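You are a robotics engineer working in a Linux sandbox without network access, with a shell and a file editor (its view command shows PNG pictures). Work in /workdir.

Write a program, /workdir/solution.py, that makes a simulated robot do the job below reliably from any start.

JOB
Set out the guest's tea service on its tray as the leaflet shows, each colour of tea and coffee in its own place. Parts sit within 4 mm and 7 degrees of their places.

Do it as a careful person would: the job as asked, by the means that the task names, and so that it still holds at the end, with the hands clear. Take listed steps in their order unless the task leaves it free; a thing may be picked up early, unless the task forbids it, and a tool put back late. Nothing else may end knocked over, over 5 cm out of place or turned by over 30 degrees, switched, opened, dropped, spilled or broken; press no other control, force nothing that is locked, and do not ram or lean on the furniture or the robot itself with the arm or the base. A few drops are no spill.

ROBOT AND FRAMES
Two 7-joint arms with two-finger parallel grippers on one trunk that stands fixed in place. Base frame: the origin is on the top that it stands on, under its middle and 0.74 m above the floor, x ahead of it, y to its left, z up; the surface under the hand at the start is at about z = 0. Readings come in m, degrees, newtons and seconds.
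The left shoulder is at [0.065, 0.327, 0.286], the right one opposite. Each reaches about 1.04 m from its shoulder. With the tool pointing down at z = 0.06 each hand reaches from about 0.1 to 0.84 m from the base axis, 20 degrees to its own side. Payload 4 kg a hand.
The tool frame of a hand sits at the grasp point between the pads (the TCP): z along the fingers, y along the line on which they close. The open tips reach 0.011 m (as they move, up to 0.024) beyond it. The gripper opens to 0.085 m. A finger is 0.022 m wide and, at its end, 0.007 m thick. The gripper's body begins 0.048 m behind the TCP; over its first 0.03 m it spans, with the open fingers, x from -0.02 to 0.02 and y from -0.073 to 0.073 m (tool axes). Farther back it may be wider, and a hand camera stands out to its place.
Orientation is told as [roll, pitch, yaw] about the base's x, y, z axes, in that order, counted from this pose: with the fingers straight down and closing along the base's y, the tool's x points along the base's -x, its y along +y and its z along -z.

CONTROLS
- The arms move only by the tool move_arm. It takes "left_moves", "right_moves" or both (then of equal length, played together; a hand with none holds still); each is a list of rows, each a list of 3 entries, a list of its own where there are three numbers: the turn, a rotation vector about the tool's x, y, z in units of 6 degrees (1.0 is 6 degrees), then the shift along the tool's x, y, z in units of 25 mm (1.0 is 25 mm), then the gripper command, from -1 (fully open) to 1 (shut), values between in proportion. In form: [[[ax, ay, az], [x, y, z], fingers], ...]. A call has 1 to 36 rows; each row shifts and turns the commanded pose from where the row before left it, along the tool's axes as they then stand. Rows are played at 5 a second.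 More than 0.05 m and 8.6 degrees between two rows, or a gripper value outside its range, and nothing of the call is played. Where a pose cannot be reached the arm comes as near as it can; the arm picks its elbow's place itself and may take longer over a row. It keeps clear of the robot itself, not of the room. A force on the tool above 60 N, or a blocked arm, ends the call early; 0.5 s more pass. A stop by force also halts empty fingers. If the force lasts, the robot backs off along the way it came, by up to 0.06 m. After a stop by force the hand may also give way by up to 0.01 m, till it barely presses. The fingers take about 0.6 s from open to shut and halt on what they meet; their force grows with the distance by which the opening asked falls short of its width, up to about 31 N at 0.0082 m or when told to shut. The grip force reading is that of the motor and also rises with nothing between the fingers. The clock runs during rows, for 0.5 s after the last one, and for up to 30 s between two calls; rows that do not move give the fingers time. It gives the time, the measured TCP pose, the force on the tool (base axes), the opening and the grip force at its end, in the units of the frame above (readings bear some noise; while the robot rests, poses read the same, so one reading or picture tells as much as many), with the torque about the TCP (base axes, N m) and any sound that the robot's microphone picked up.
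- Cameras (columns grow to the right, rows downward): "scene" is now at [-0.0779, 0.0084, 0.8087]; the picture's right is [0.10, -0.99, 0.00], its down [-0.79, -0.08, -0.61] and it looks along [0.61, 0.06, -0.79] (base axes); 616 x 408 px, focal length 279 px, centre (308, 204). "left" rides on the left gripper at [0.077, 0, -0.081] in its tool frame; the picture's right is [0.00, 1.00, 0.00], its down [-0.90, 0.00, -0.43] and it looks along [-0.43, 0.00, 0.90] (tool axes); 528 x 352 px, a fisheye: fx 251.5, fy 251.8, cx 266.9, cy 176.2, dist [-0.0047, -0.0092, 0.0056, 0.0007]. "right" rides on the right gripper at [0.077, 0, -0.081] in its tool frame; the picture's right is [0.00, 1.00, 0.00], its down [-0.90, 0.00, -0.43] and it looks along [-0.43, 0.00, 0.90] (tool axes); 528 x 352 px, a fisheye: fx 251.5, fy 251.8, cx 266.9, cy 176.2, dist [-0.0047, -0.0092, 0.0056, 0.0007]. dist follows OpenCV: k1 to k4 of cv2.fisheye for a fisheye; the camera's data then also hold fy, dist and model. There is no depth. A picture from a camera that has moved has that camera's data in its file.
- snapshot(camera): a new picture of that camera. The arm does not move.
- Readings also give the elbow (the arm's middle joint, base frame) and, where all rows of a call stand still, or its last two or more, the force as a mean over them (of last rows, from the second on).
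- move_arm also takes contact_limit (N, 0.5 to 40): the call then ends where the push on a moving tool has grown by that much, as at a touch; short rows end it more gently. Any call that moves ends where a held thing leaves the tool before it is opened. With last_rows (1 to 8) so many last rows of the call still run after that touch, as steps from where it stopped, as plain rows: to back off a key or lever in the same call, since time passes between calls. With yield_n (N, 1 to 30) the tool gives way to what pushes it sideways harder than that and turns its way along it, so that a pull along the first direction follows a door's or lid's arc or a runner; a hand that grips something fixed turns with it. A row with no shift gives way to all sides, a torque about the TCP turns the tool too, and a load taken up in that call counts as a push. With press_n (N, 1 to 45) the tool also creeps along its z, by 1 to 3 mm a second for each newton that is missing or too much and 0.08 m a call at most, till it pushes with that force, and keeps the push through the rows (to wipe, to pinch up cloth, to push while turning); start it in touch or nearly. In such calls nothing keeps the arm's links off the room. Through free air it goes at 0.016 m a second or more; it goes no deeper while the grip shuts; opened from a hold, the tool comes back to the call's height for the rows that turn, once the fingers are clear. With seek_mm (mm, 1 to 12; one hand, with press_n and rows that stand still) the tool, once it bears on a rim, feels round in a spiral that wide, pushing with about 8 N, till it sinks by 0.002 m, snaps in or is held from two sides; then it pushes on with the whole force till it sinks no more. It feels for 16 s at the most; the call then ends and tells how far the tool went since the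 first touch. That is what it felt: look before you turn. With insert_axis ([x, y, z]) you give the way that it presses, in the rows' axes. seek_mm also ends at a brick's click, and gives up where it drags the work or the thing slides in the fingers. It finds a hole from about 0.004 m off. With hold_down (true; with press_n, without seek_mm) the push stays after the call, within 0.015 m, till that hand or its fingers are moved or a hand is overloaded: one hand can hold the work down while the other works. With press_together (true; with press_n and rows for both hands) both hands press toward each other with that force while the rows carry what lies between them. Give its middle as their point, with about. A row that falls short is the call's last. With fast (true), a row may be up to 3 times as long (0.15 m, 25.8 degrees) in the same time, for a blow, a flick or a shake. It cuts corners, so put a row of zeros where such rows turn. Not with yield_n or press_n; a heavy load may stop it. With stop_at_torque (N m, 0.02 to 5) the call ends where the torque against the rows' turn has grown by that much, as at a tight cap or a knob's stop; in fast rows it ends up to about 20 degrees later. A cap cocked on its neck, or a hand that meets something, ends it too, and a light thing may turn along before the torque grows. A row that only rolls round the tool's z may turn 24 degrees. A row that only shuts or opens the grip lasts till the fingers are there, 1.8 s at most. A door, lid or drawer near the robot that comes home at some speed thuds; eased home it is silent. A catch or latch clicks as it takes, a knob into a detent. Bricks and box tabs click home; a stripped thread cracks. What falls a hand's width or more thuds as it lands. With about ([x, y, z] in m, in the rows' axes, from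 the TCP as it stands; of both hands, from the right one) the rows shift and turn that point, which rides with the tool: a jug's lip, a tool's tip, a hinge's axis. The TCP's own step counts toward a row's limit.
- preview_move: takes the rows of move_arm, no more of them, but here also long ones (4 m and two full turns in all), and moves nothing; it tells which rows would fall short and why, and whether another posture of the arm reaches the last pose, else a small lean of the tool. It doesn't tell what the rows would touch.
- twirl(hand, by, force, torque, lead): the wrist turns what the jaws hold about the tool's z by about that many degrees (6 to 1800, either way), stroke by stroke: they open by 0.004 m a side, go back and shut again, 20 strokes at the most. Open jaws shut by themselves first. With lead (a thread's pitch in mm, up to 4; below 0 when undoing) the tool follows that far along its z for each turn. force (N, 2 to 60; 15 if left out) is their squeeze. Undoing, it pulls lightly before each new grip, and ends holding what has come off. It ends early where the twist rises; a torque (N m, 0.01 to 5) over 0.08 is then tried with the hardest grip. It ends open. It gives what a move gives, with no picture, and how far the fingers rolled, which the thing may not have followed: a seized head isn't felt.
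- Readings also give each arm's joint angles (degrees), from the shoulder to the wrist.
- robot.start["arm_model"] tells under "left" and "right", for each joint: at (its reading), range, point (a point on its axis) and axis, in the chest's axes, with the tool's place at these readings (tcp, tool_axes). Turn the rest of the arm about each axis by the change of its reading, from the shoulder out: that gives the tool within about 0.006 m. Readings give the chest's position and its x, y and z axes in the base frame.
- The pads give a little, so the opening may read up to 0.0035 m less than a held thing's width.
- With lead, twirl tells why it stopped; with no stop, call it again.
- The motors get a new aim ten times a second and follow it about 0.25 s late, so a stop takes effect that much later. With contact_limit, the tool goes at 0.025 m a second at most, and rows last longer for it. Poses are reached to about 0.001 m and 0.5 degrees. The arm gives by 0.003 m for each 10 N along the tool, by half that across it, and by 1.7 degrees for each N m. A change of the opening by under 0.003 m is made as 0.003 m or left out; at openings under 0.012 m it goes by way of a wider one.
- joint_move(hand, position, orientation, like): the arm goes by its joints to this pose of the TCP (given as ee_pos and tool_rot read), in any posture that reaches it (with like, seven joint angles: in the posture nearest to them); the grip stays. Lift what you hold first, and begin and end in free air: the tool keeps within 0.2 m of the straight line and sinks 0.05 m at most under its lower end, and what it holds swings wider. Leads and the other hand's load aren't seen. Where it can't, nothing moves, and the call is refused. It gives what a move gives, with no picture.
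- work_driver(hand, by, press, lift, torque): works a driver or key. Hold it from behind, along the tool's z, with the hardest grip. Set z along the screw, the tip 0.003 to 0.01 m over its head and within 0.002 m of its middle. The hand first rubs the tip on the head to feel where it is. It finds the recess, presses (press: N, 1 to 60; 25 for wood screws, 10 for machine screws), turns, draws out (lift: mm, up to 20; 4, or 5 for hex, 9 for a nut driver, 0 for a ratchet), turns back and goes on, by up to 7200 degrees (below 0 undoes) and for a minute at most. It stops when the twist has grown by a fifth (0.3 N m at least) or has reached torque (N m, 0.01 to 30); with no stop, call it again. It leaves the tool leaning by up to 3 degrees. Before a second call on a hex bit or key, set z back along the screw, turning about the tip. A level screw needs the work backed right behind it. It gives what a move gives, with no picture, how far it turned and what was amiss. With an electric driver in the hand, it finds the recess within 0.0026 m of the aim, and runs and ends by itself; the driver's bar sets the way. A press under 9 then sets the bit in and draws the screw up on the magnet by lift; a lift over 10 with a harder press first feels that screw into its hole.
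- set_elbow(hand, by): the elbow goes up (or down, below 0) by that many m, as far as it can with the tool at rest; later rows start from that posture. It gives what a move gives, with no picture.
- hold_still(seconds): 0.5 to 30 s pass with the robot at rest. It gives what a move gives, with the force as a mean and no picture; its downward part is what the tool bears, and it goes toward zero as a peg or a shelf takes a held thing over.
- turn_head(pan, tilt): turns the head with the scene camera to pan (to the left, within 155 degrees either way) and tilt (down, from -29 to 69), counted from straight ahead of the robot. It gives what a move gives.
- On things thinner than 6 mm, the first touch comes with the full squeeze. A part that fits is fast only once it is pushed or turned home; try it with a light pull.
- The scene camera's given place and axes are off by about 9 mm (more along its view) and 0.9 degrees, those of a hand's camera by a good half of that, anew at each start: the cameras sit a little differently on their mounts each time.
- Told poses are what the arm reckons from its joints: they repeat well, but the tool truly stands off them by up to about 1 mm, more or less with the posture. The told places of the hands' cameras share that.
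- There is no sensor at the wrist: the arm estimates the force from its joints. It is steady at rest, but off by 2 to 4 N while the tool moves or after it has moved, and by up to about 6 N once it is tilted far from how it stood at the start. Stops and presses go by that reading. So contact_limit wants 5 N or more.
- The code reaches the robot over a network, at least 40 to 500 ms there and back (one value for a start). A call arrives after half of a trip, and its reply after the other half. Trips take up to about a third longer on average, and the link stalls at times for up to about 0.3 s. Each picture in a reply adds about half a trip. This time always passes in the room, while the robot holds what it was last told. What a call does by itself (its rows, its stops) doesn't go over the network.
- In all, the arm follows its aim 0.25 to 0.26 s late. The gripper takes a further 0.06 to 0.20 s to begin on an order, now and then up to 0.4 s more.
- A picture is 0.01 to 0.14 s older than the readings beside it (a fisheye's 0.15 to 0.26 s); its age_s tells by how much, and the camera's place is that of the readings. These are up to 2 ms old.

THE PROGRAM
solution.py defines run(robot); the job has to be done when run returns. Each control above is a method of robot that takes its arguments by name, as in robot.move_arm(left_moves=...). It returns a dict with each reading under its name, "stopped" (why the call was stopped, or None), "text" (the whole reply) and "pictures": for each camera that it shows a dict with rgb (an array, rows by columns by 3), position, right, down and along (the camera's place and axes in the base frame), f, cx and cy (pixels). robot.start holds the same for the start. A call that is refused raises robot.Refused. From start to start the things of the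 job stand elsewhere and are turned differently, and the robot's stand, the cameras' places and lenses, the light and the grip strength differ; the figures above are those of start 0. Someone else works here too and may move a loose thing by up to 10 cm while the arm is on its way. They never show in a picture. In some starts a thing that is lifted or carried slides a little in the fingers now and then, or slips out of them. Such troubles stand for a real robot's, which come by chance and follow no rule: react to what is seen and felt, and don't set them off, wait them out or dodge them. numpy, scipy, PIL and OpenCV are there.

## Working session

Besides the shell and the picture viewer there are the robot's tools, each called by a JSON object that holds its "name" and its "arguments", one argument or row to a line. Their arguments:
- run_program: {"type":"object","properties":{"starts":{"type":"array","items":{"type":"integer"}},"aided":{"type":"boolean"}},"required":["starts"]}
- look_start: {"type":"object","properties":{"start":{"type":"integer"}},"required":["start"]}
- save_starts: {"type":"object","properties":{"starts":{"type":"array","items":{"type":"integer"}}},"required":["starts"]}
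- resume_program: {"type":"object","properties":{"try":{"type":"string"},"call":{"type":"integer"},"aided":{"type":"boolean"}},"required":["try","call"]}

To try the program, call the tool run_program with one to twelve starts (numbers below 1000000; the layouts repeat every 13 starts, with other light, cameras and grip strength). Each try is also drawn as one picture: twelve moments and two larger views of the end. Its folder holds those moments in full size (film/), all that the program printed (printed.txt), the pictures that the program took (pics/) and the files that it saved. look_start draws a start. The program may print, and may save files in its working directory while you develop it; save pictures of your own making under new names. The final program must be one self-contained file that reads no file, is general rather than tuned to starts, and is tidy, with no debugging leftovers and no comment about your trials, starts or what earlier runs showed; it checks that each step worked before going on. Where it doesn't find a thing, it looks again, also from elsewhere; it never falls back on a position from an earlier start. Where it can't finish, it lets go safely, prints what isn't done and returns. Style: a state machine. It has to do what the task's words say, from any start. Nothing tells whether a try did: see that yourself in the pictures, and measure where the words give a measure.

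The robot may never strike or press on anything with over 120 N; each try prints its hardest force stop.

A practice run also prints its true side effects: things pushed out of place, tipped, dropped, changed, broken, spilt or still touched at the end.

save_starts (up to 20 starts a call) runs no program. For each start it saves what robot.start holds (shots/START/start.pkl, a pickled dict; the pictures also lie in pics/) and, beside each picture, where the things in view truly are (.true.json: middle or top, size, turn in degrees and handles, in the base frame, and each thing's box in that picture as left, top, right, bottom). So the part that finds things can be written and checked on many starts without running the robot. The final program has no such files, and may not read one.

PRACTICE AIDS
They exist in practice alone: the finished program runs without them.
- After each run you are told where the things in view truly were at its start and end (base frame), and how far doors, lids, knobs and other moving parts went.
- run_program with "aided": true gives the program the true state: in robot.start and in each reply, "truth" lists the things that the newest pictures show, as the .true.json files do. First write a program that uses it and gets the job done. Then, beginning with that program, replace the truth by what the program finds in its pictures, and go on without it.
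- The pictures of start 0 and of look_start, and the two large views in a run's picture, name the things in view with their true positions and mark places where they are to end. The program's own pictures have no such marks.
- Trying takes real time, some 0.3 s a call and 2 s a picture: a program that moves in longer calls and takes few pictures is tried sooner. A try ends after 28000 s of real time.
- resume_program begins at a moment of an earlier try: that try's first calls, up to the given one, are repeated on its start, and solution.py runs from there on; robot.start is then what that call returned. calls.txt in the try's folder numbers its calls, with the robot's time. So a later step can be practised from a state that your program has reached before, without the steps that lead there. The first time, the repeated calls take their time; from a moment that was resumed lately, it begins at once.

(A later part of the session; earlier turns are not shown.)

```bash
cd /workdir && ls && ls runs | tail -15 && wc -l src/*.py
```

```text
__pycache__
build.sh
calls.py
dev.py
dev.sh
devlib.py
devser.py
devwrap.py
dimfit.py
e1.py
e2.py
e3.py
e4.py
e5.py
e5a.py
e6.py
e6a.py
ed.py
ends.py
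fitlib.py
geo.py
kin.py
lean.py
logs.py
lst.py
mont.py
p1.py
p2.py
p3.py
pics
replay.py
resume.txt
runs
seats.py
shapefit.py
shots
slips.py
solution.py
src
src_v1
src_v2
src_v3
src_v4
src_v5
src_v6
start0
t.py
t10.py
t11.py
t12.py
t13.py
t14.py
t15.py
t16.py
t17.py
t18.py
t19.py
t2.py
t20.py
t21.py
t22.py
t23.py
t24.py
t25.py
t26.py
t27.py
t28.py
t29.py
t3.py
t30.py
t31.py
t32.py
t33.py
t34.py
t35.py
t36.py
t37.py
t38.py
t39.py
t4.py
t40.py
t41.py
t42.py
t43.py
t44.py
t45.py
t46.py
t47.py
t48.py
t49.py
t5.py
t50.py
t51.py
t52.py
t53.py
t54.py
t55.py
t56.py
t57.py
t58.py
t59.py
t6.py
t60.py
t61.py
t62.py
t63.py
t64.py
t65.py
t66.py
t67.py
t68.py
t69.py
t7.py
t70.py
t71.py
t72.py
t73.py
t8.py
t9.py
tl.sh
tr.sh
traycal.pkl
traycal.py
traycal2.py
v
028_start58
028_start60
028_start61
029_start64
029_start65
029_start66
029_start67
029_start69
029_start70
029_start71
029_start72
029_start73
029_start74
029_start75
029_start76
   109 src/a_base.py
   241 src/b_shapes.py
   265 src/c_arm.py
   262 src/d_vision.py
   185 src/e_parts.py
   429 src/f_finding.py
   267 src/g_planning.py
   595 src/h_job.py
  2353 total
```

```bash
cd /workdir && cat src/h_job.py
```

```text
# --------------------------------------------------------------------------- the job

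LOOKOUTS = [(0.53, 0.25, 0), (0.53, -0.1, 0), (0.53, 0.55, 0), (0.53, -0.45, 0)]
SURVEY_SPOTS = [(-0.03, 0.28), (-0.11, 0.37), (0.11, 0.34), (0.12, 0.0),
                (0.11, -0.37), (0.13, -0.5), (0.0, -0.27), (-0.17, -0.35)]
FAR_SPOTS = [(-0.32, 0.33), (-0.32, -0.3), (-0.22, -0.56)]
SURVEY_SIDES = (180, 130, 230, 100, 260, 180)
NUDGES = [(0, 0), (0.8, 0), (-0.7, 0), (0.3, 0.6), (0.3, -0.6), (1.6, 0), (-1.5, 0), (1.2, 0.7), (1.2, -0.7),
          (-0.8, 0.7), (-0.8, -0.7), (2.6, 0), (-2.6, 0)]
HEADROOM = 10 * MM
EASY = 8.0


class State(Enum):
    FIND_TRAY = auto()
    SURVEY = auto()
    SEARCH = auto()
    STUDY = auto()
    CHOOSE = auto()
    DETOUR = auto()
    APPROACH = auto()
    GRASP = auto()
    CARRY = auto()
    AIM = auto()
    FOLLOW_TRAY = auto()
    SEAT = auto()
    SQUARE_UP = auto()
    RELEASE = auto()
    VERIFY = auto()
    RECOVER = auto()
    INSPECT = auto()
    FINISH = auto()
    DONE = auto()


class Job:
    """The state machine: each state is the method of its name, and returns the state that follows."""

    def __init__(self, robot):
        self.rig = Rig(robot)
        self.arms = [Arm(self.rig, side) for side in ("right", "left")]
        self.arm = None             # the arm in use; the other one is parked
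        self.tray = self.table = None
        self.loose = []             # the parts that are not yet in place
        self.seated = {}            # the places that are filled, each with its part
        self.bystanders = []        # things that are no part of the job
        self.last_seen = []         # spots from which a part has gone
        self.setbacks = []          # poses of the tool at which a move has failed
        self.subject = None         # the part that needs a closer look or a detour
        self.plan = None
        self.held = None            # the pose of the held part in the tool's frame
        self.target = None          # the tool's pose that seats it
        self.misses = 0             # how often it has not gone in
        self.tries = Counter()

    def run(self):
        state = State.FIND_TRAY
        while state is not State.DONE:
            try:
                state = getattr(self, state.name.lower())()
            except Exception as trouble:
                print(f"{state.name.lower()}: {trouble}")
                state = State.RECOVER if self.may_try("recover", 30) else State.FINISH

    # ---- what is known

    def may_try(self, what, most):
        self.tries[what] += 1
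        return self.tries[what] <= most

    def things(self):
        return [*self.loose, *self.seated.values(), *self.bystanders]

    def shapes(self, but=None):
        return [thing.shape for thing in self.things() if thing is not but]

    def around(self, point, but=None):
        """The shapes that may hide something at the point."""
        return [(solid, pose) for solid, pose in [*self.shapes(but), *self.table.holders.values()]
                if np.linalg.norm(pose(solid.middle) - point) < solid.reach + 0.11]

    def covers(self, thing):
        """The shapes that may hide the part."""
        return self.around(thing.middle, but=thing) + [(TRAY.cover, self.tray)] * self.table.on_tray(thing.middle)

    def obstacles(self, but=None):
        return Obstacles(self.table.shapes + self.shapes(but), self.table.clutter, self.setbacks)

    def open_places(self):
        return [place for place in LEAFLET_STEPS if place not in self.seated]

    def goals(self, place):
        return [place.on(self.tray) @ turned for turned in place.kind.turns]

    def spots(self, thing):
        return free_spots(thing, self.table, self.shapes(but=thing))

    def stands(self, thing, spots):
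        """Poses in which the part can stand for the time being; a plate needs its holder or a slot for that."""
        kind, holders = thing.kind, self.table.holders
        if not kind.thin:
            return standing_on(spots, kind)
        poses = [holders[kind][1] @ turned for turned in kind.turns if kind in holders]
        if kind in DIVIDERS and abs(thing.pose.R[2, 1]) > 0.3:
            poses += on_end(kind, self.tray)
        return poses

    def missing(self):
        kinds = Counter(place.kind for place in self.open_places()) - Counter(thing.kind for thing in self.loose)
        return list(kinds.elements())

    def lose(self, thing, where=None):
        self.loose.remove(thing)
        self.last_seen.append(thing.middle if where is None else where)

    def gone(self, thing, views):
        """Whether the views show that the part is no longer where it was."""
        others = self.covers(thing)
        if evidence(thing.kind, thing.pose, views, others)[2] < 0.6:
            return False
        fit = align(thing.kind.solid, thing.pose, views, (3, 3, 3, 0, 0, 0), (6, 3, 1.5), others)
        return merit(thing.kind, fit.pose, views, others) < 0.25

    def measure(self, thing, views, favour=1.12, more=()):
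        """The part as the views show it near where it was, or None; in doubt, a part at its place sits in it."""
        if self.table.on_tray(thing.middle):
            self.refit_tray(thing.middle, views, self.shapes())
        others, place = self.covers(thing), self.open_places()[0]
        fits = [settle(thing.kind, thing.pose, views, self.table, others, (8, 4, 2.5, 1.5, 1.5)), *more]
        if thing.kind is place.kind and np.linalg.norm((thing.pose.p - place.on(self.tray).p)[:2]) < 0.015:
            fits += seated(place, self.tray, views, others, favour)
        if thing.kind.lying and not (thing.kind.thin or thing.studied):
            fits += rivals(thing, views, self.table, others)
        seen = likeliest(fits)
        return seen if seen.merit > 0.32 else None

    def find(self, views, near=None):
        """Adds the missing parts that the views show; the next one may already sit in its place."""
        unmet = [kind for kind in BYSTANDERS if all(thing.kind is not kind for thing in self.bystanders)]
        for thing in detect(self.missing() + unmet, views, self.table, self.things(), near):
            (self.bystanders if thing.kind in BYSTANDERS else self.loose).append(thing)
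            if thing.kind.thin and thing.upright and not self.table.on_tray(thing.middle):
                self.table.holders[thing.kind] = HOLDER, thing.pose
        place = self.open_places()[0]
        if self.tries[place] and place.kind in self.missing():
            self.loose += seated(place, self.tray, views, self.around(place.on(self.tray).p) + [(TRAY.cover, self.tray)])

    def refit_tray(self, point, views, others):
        """Fits the tray to the views around a point; tells whether they show it there."""
        others = [(solid, pose) for solid, pose in others if np.linalg.norm(pose.p - self.tray.p) < 0.3]
        fit = align(TRAY, self.tray, views, (3, 3, 0, 0, 0, 0.1), (5, 3, 1.5, 1.5), others, pivot=point, focus=point)
        if fit.support > 0.3:
            self.move_tray(fit.pose)
        return fit.support > 0.3

    def move_tray(self, pose):
        """Notes a new pose of the tray, and of everything that goes with it."""
        shift, self.tray = pose @ self.tray.inverse, pose
        if self.table:
            for thing in self.things():
                if self.table.on_tray(thing.middle):
                    thing.pose = shift @ thing.pose
            if self.plan and self.table.on_tray(self.plan.goal.p):
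                self.plan.goal = shift @ self.plan.goal
            self.table.tray = pose

    # ---- moving the empty hand

    def use(self, arm):
        if self.arm not in (None, arm):
            self.travel(self.arm.home)
        self.arm = arm

    def travel(self, goal):
        """Rises until the swing to above goal is clear, swings there and comes down."""
        arm = self.arm
        obstacles = self.obstacles() if self.table else Obstacles([])
        for height in (0.2, 0.25, 0.3, 0.35, 0.4):
            if arm.pose.p[2] < height - 0.01:
                arm.go(arm.raised(arm.aimed, height), pace=0.04, rest=0)
            if arm.asked < FULL_OPEN:
                arm.open_to(FULL_OPEN)
            over = arm.raised(goal, height)
            sweep = arm.sweep(over)
            if sweep and all(obstacles.clear(hand(85), pose, 0.035) for pose in sweep):
                arm.swing(over)
                if arm.off(goal) > 4 * MM:
                    arm.go(goal, pace=0.04, rest=2)
                return
        raise Trouble(f"there is no free way for the {arm.side} hand")

    def look_at(self, target, distance, sides):
        """Pictures of the target from each of the sides; where the reach allows no new side, from a step aside."""
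        views, across = [], unit(np.cross(EZ, target - self.arm.chain.shoulder))
        for side in sides:
            for step in (0, -0.06, 0.06):
                pose = viewpoint(self.arm, target + across * step, distance, side)
                if pose is not None and all(view.tool.apart(pose, [CAMERA]) > 0.025 for view in views):
                    self.travel(pose)
                    views.append(self.arm.look())
                    break
        return views

    def arm_for(self, point):
        return self.arms[int(point[1] > -0.02)]

    # ---- states: looking

    def find_tray(self):
        """Parks the arms, then looks for the tray from high up, from one lookout after the other."""
        for arm in self.arms:
            arm.go(arm.raised(arm.aimed, 0.36))
            arm.swing(arm.home)
        for spread, lookout in itertools.product((20, 180), np.array(LOOKOUTS)):
            self.use(self.arm_for(lookout))
            for view in self.look_at(lookout, 0.44, (180,)):
                score, pose = seek_tray([view], level(*lookout), (0.16, 0.32), spread)
                fit = align(TRAY, pose, [view], (20, 20, 0, 0, 0, 5))
                if score > 0.42 and fit.support > 0.5:
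                    self.tray = fit.pose
                    return State.SURVEY
        print("The tray was not found.")
        return State.FINISH

    def survey_with(self, arm, side):
        """Pictures of the tray, and pictures of the arm's half of the table."""
        self.use(arm)
        outward = (self.tray.p - arm.chain.shoulder) * [1, 1, 0]
        middle = self.tray.p - unit(outward) * np.clip(np.linalg.norm(outward) - 0.62, 0, 0.12)
        of_tray, around = self.look_at(middle + EZ * 0.01, 0.28, (90, 180, 270)), []
        for spot in SURVEY_SPOTS + FAR_SPOTS * (self.table is not None):
            if self.arm_for(self.tray([*spot, 0])) is arm:
                around += self.look_at(self.tray([*spot, 0]), 0.32, (side,))
        if self.arm_for(self.tray.p + EY * 0.1) is arm:
            around += self.look_at(self.tray([-0.1, 0, 0.1]), 0.3, (180,))
        return of_tray, around

    def calibrate_camera(self, arm, of_tray, around):
        """Finds how the arm's camera truly sits, and its colour cast; the first camera also fixes the tray's pose."""
        known = any(other.calibrated for other in self.arms)
        tray = self.tray if known else seek_tray(of_tray, self.tray, (0.05, 0.05), 6)[1]
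        mount, fit = calibrate(of_tray + around, arm.mount, tray, known)
        if fit.support > 0.7:
            arm.mount, arm.cast, arm.calibrated = mount, colour_cast(of_tray, fit.pose), True
            self.move_tray(fit.pose)
            for view in of_tray + around:
                view.cast = arm.cast

    def survey(self):
        """Looks over the whole table, each time from another side, and finds the parts that are not yet in place."""
        if not self.may_try("survey", len(SURVEY_SIDES)):
            return State.FINISH
        arms = sorted(self.arms, key=lambda arm: arm is self.arm_for(self.tray.p + EY * 0.1))
        pictures = [(arm, *self.survey_with(arm, SURVEY_SIDES[self.tries["survey"] - 1])) for arm in arms]
        views = []
        for arm, of_tray, around in reversed(pictures):
            if of_tray and not arm.calibrated:
                self.calibrate_camera(arm, of_tray, around)
            views += (of_tray + around) * arm.calibrated
        if len(views) < 5:
            raise Trouble("the hand cameras do not show the tray")
        first = self.table is None
        if first:
            self.table = Table(self.tray, views)
        earlier, self.loose, self.last_seen = self.loose, [], []
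        self.find(views)
        for thing in earlier:
            if (thing.kind in self.missing() and not any(overlap(thing, other) for other in self.things())
                    and not self.gone(thing, views)):
                self.loose.append(thing)
        self.table.map_clutter(views, self.things())
        return State.SURVEY if first and self.missing() else State.CHOOSE

    def search(self):
        """Looks again where something has gone from its spot."""
        spot = self.last_seen.pop() * [1, 1, 0]
        self.use(self.arm_for(spot))
        views = self.look_at(spot, 0.28, (110, 250, 180))
        for thing in list(self.loose):
            if np.linalg.norm((thing.middle - spot)[:2]) < 0.13 and self.gone(thing, views):
                self.loose.remove(thing)
        self.find(views, near=spot)
        return State.SURVEY if self.missing() and not self.last_seen and self.tries["survey"] < 3 else State.CHOOSE

    def study(self):
        """Measures an awkward part, and what stands around it, from all sides."""
        thing = self.subject
        self.use(self.arm_for(thing.middle))
        views = self.look_at(thing.middle, 0.22, (60, 120, 180, 240, 300))
        self.find(views, near=thing.middle)
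        if thing.kind.body:
            thing.pose = with_handle(thing.pose, views)
        for other in self.loose + self.bystanders:
            if other is not thing and clearance(thing.middle[None], [other.shape], 0.08) < 0.08:
                other.pose = (self.measure(other, views) or other).pose
        seen = self.measure(thing, views, more=tumbled(thing.kind, thing.middle, views, self.table, self.covers(thing)))
        if seen is None:
            self.lose(thing)
        else:
            thing.pose = right_way_up(thing, seen.pose, views) if thing.kind.thin and seen.fallen else seen.pose
            thing.studied = True
        return State.CHOOSE

    def inspect(self):
        """Looks over the finished tray; what has left its place is sought and set in again."""
        self.use(self.arm_for(self.tray.p))
        views = self.look_at(self.tray.p, 0.28, (110, 250, 180))
        for place, thing in list(self.seated.items()):
            if place.kind not in DIVIDERS and self.gone(thing, views):
                del self.seated[place]
                self.last_seen.append(thing.middle)
        return State.CHOOSE if self.open_places() and self.may_try("inspect", 2) else State.FINISH

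    # ---- states: planning

    def cheapest(self, choices, limit=np.inf):
        """The best plan among the choices: each a part, its goals, their place and an extra cost."""
        best = None
        for thing, goals, place, extra in choices:
            arms = {arm: extra + 0.5 * (arm is not self.arm) for arm in self.arms if arm.calibrated}
            best = plan_move(thing, goals, place, arms, self.obstacles(but=thing), best.cost if best else limit) or best
        return best

    def choose(self):
        """Plans the leaflet's next step."""
        if not self.open_places():
            return State.INSPECT
        place = self.open_places()[0]
        for thing in self.loose:
            if place.holds(thing, self.tray):
                self.loose.remove(thing)
                self.seated[place] = thing
                return State.CHOOSE
        if self.last_seen:
            return State.SEARCH
        things = [thing for thing in self.loose if thing.kind is place.kind]
        if not things:
            return State.SURVEY
        if not self.may_try(place, 30):
            return State.FINISH
        things = [thing for thing in self.loose if self.table.on_tray(thing.middle) and (
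            thing.kind is place.kind or np.linalg.norm(thing.middle - place.on(self.tray).p) < 0.07)] or things
        self.plan = self.cheapest([(thing, self.goals(place), place, 0) for thing in things
                                   if thing.kind is place.kind and thing.upright], EASY)
        if self.plan and (self.tries[place] == 1 or self.plan.thing.studied):
            return State.APPROACH
        self.subject = self.plan.thing if self.plan else min(
            things, key=lambda thing: (thing.kind is place.kind, self.tries[thing, "no way"], thing.pose.tilt))
        return State.DETOUR if self.subject.studied else State.STUDY

    def layovers(self, thing, spots, extra):
        """Choices of laying a fallen part anew, each with the cost of standing it up from there."""
        arms, obstacles = {arm: 0 for arm in self.arms if arm.calibrated}, self.obstacles(but=thing)
        for spot in spots:
            for pose in lying_on([spot], thing.kind):
                laid = Thing(thing.kind, pose)
                after = plan_move(laid, self.stands(laid, [spot]), None, arms, obstacles, 24)
                if after:
                    yield thing, [pose], None, after.cost + extra

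    def clearings(self, thing):
        """Choices of setting aside a part that stands close to this one."""
        skin = thing.pose(thing.kind.solid.skin)
        for other in self.loose:
            if other is not thing and not other.kind.thin and clearance(skin, [other.shape]) < 0.025:
                yield other, standing_on(self.spots(other), other.kind), None, 25

    def detour(self):
        """Plans for an awkward part: a harder move to its place, standing it elsewhere, laying it anew, or making room."""
        thing, place = self.subject, self.open_places()[0]
        spots, again = self.spots(thing), 20 * self.tries[thing.kind, "set aside"]
        aside = 3 + again if thing.upright or thing.kind.thin else 0 if thing.fallen else again
        choices = [(thing, self.stands(thing, spots), None, aside)]
        if thing.kind is place.kind and (thing.kind.thin or not thing.fallen):
            choices.append((thing, self.goals(place), place, 0 if thing.upright or thing.kind.thin else 8))
        self.plan = self.cheapest(choices, 11) or self.cheapest(
            [*choices, *self.layovers(thing, spots * thing.fallen, 2 + again), *self.clearings(thing)])
        if self.plan is None:
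            thing.studied = False
            if self.may_try((thing, "no way"), 2):
                return State.CHOOSE
            print(f"No way was found to move the {thing.kind.name}.")
            return State.FINISH
        return State.APPROACH

    # ---- states: moving one part

    def approach(self):
        """Hovers over the part and measures it from two sides."""
        plan, arm, thing = self.plan, self.plan.arm, self.plan.thing
        self.use(arm)
        hovers = hover_route(arm, thing.pose @ plan.grip, self.obstacles())
        self.travel(hovers[0])
        views = [arm.look()]
        arm.go(hovers[1], rest=2)
        views.append(arm.look())
        for other in list(self.loose):
            if other is not thing and np.linalg.norm(other.middle - thing.middle) < 0.17 and self.gone(other, views):
                self.lose(other)
        seen = self.measure(thing, views)
        if seen is None:
            self.lose(thing)
        if self.last_seen:
            return State.CHOOSE
        shift, tip = np.linalg.norm(seen.middle - thing.middle), angle_between(seen.pose.R[:, 2], thing.pose.R[:, 2])
        thing.pose, thing.studied = seen.pose, thing.studied and shift < 12 * MM
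        if (shift > 7 * MM or tip > 8 and self.may_try((thing, "tipped"), 3)
                or not stances_at(arm, [thing.pose], plan.grip, plan.hold, self.obstacles(but=thing), PICK_GAPS)):
            return State.CHOOSE
        tool, height, arm.asked = thing.pose @ plan.grip, hovers[2].p[2], plan.taking * MM
        arm.go(arm.raised(way_out(tool, height), height), rest=0)
        arm.go(way_out(tool, tool.p[2] + 0.04), pace=0.02)
        return State.GRASP

    def grasp(self):
        """Comes down around the part, makes sure that it is still there, and closes the jaws."""
        plan, arm, thing = self.plan, self.arm, self.plan.thing
        hold, tool = plan.hold, thing.pose @ plan.grip
        if arm.feel(tool.p + EZ * 3 * MM * hold.feel, 4 * MM) < 2 * MM and not self.gone(thing, [arm.look()]):
            if hold.feel:
                rise = arm.feel(tool.p - EZ * 4 * MM, 0.8 * MM, TOUCH - 1) - 3 * MM
                thing.pose, tool = thing.pose.shifted(EZ * rise * (rise > -2.5 * MM)), tool.shifted(EZ * rise)
                arm.go(tool)
            if arm.close_on(hold.width * MM, hold.squeeze * MM):
                self.held = tool.shifted(tool.R @ (tool.inverse(arm.pose.p) * [1, 0, 1])).inverse @ thing.pose
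                self.misses = 0
                return State.CARRY
            arm.open_to(plan.taking * MM)
        self.setbacks.append(tool)
        arm.go(way_out(arm.aimed, tool.p[2] + LIFT))
        self.lose(thing)
        return State.CHOOSE

    def carry(self):
        """Lifts the part a little, rights it if it leans, and brings it over its goal on a low way."""
        plan, arm, solid = self.plan, self.arm, self.plan.thing.kind.solid
        loads, obstacles = [(hand(round(arm.opening / MM)), Pose()), (solid, self.held)], self.obstacles(but=plan.thing)
        lifted = arm.aimed.shifted(EZ * 0.012)
        guided = plan.thing.kind.thin or self.table.on_tray(lifted.p)
        arm.go(lifted if guided else roomiest(lifted, obstacles, loads), pace=0.006, rest=0)
        part = arm.aimed @ self.held
        righted = arm.aimed.turned(unit(np.cross(part.R[:, 2], EZ)) * np.radians(part.tilt), part(solid.middle))
        if 5 < part.tilt < 35 and all(obstacles.clear(load, righted @ held, 2 * MM) for load, held in loads):
            arm.go(righted, rest=0)
        over = plan.goal.shifted(EZ * (plan.entry + HEADROOM)) @ self.held.inverse
        arm.go(*carrying_route(arm, over, obstacles, loads), pace=0.015, rest=2)
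        if abs(arm.joints[2]) > 15 and not links_clear(arm, arm.joints, obstacles):
            arm.lift_elbow()
        return State.AIM

    def aim(self):
        """Finds the tool's pose that puts the held part at its goal, from a picture of both."""
        plan, arm, thing = self.plan, self.arm, self.plan.thing
        if not arm.holding:
            raise Trouble(f"the {thing.kind.name} has slipped out")
        view = arm.look()
        before, self.held = self.held, in_hand(thing, self.held, view, keen=self.misses == 1)
        slid = self.held.apart(before, thing.kind.solid.skin) > 5 * MM
        awkward = reach_cost(arm, plan.goal @ self.held.inverse, self.obstacles(but=thing))[0] == np.inf
        if (slid or awkward) and self.may_try((thing, "slid"), 5):
            return self.replan(plan.place)
        others = self.shapes(but=thing) + [(thing.kind.solid, arm.pose @ self.held)]
        if (self.table.on_tray(plan.goal.p) and not self.refit_tray(plan.goal.p, [view], others)
                and self.may_try((plan.place, "tray"), 1)):
            return State.FOLLOW_TRAY
        across, (along_pads, across_pads) = unit(arm.aimed.R[:, 1] * [1, 1, 0]), NUDGES[self.misses]
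        self.target = plan.goal.shifted((np.cross(across, EZ) * along_pads + across * across_pads) * MM) @ self.held.inverse
        return State.SEAT

    def replan(self, place):
        """Plans anew for the part in the hand: to its place if the grip still allows that, else to a free spot."""
        plan, thing = self.plan, self.plan.thing
        obstacles, spots = self.obstacles(but=thing), self.spots(thing)
        if place:
            choices = [(self.goals(place), place)]
        else:
            choices = [([plan.goal], None)]
        lying = [pose @ turned for pose in lying_on(spots, thing.kind) for turned in thing.kind.turns]
        choices += [(self.stands(thing, spots), None), ([thing.pose, *lying], None)]
        for goals, place in choices:
            changed = plan_put(plan, self.held, goals, place, obstacles)
            if changed:
                self.plan = changed
                return State.CARRY
        raise Trouble(f"there is nowhere to put the {thing.kind.name}")

    def follow_tray(self):
        """Looks for the tray from higher up, since it does not show where it stood."""
        arm, thing = self.arm, self.plan.thing
        arm.go(arm.raised(arm.aimed, arm.pose.p[2] + 0.12), rest=2)
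        view = arm.look()
        fit = align(TRAY, seek_tray([view], self.tray, (0.11, 0.11), 30)[1], [view], (8, 8, 0, 0, 0, 3),
                    others=[(thing.kind.solid, arm.pose @ self.held)])
        if fit.support > 0.35 and fit.pose.apart(self.tray, TRAY.skin) > 4 * MM:
            self.move_tray(fit.pose)
        return self.replan(self.plan.place)

    def seat(self):
        """Lowers the part until it touches, and checks by the height that it has gone in."""
        plan, arm, target = self.plan, self.arm, self.target
        over = target.shifted(EZ * (plan.entry + HEADROOM))
        beyond = 0 if plan.drop > MM else 4 * MM
        arm.go(over, pace=0.01)
        arm.feel(target.p - EZ * beyond, 1.2 * MM)
        short = arm.pose.p[2] - max(target.p[2], min((plan.goal @ plan.grip).p[2], target.p[2] + 2.5 * MM))
        if 2.5 * MM < short < plan.leeway:
            arm.feel(arm.aimed.p - EZ * (short + beyond), 1.2 * MM, 2 * TOUCH)
        if short < plan.leeway or not arm.holding:
            return State.RELEASE
        arm.go(over, pace=0.008, rest=2)
        self.misses += 1
        if self.misses == len(NUDGES):
            raise Trouble(f"the {plan.thing.kind.name} does not go in")
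        return State.SQUARE_UP if plan.place and plan.place.kind in DIVIDERS else State.AIM

    def square_up(self):
        """Presses a divider level on the tray's deck: caught by one end, it may have swung in the jaws."""
        arm = self.arm
        high = arm.aimed.shifted(EZ * 0.02)
        flat = self.target.shifted(self.tray.R @ [0, -BOX[1], REAR_DECK - self.plan.place.at[2]] * MM)
        arm.go(high, flat.at_height(high.p[2]), flat.shifted(EZ * 0.025), pace=0.015)
        lower = arm.feel(flat.p - EZ * 5 * MM, 1.2 * MM, 2 * TOUCH) - 5 * MM
        if abs(lower) > 2.5 * MM:
            self.held = arm.aimed.inverse @ (arm.aimed @ self.held).shifted(-EZ * lower)
        return State.CARRY

    def release(self):
        """Lets go and backs off."""
        plan, arm = self.plan, self.arm
        arm.open_to(plan.leaving * MM, rest=3)
        self.held = None
        self.tries[plan.thing.kind, "set aside"] = 0 if plan.place else self.tries[plan.thing.kind, "set aside"] + 1
        plan.thing.pose, plan.thing.studied = plan.goal.shifted(-EZ * plan.drop), False
        tool = arm.aimed
        arm.go(way_out(tool, tool.p[2] + 0.02), pace=0.008, rest=0)
        arm.go(way_out(tool, tool.p[2] + 0.055), rest=0)
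        arm.open_to(FULL_OPEN, rest=3)
        return State.VERIFY

    def verify(self):
        """Checks in a picture that the part has come to stand where it should."""
        plan, thing = self.plan, self.plan.thing
        seen = self.measure(thing, [self.arm.look()], favour=1.26)
        if seen and (plan.place is None or plan.place.holds(seen, self.tray)):
            thing.pose = seen.pose
            return State.CHOOSE
        self.subject = thing
        return State.STUDY

    # ---- states: when something has gone wrong, and the end

    def let_go(self):
        """Sets down what the hand still holds right where it is, and backs off."""
        arm = self.arm
        while arm.holding and arm.pose.p[2] > 0 and arm.feel(arm.aimed.p - EZ * 0.05, 2 * MM) < 2 * MM:
            pass
        self.lose(self.plan.thing, (arm.pose @ self.held).p)
        self.held = None
        arm.open_to(self.plan.taking * MM, rest=3)
        arm.go(arm.raised(arm.aimed, arm.pose.p[2] + LIFT), pace=0.015)

    def recover(self):
        """Puts back what is still in the hand; what has slipped out is sought where the hand stood."""
        if self.table is None:
            return State.FIND_TRAY if self.may_try("start", 3) else State.FINISH
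        if self.plan:
            self.setbacks += [self.plan.thing.pose @ self.plan.grip, self.plan.goal @ self.plan.grip]
        if self.held is None:
            if self.tries["recover"] % 2:
                self.travel(self.arm.home)
            return State.CHOOSE
        if self.arm.holding and self.may_try((self.plan.thing, "put back"), 2):
            self.plan, self.misses = replace(self.plan, goal=self.plan.thing.pose, place=None), 0
            return self.replan(None)
        self.let_go()
        return State.CHOOSE

    def finish(self):
        """Frees and parks the hands, and tells what is not done."""
        for place in self.open_places():
            print(f"Not done: the {place.kind.name} is not in its place.")
        try:
            if self.held is not None:
                self.let_go()
            if self.arm is not None:
                self.travel(self.arm.home)
        except Trouble as trouble:
            print(f"finish: {trouble}")
        return State.DONE


def run(robot):
    Job(robot).run()
```

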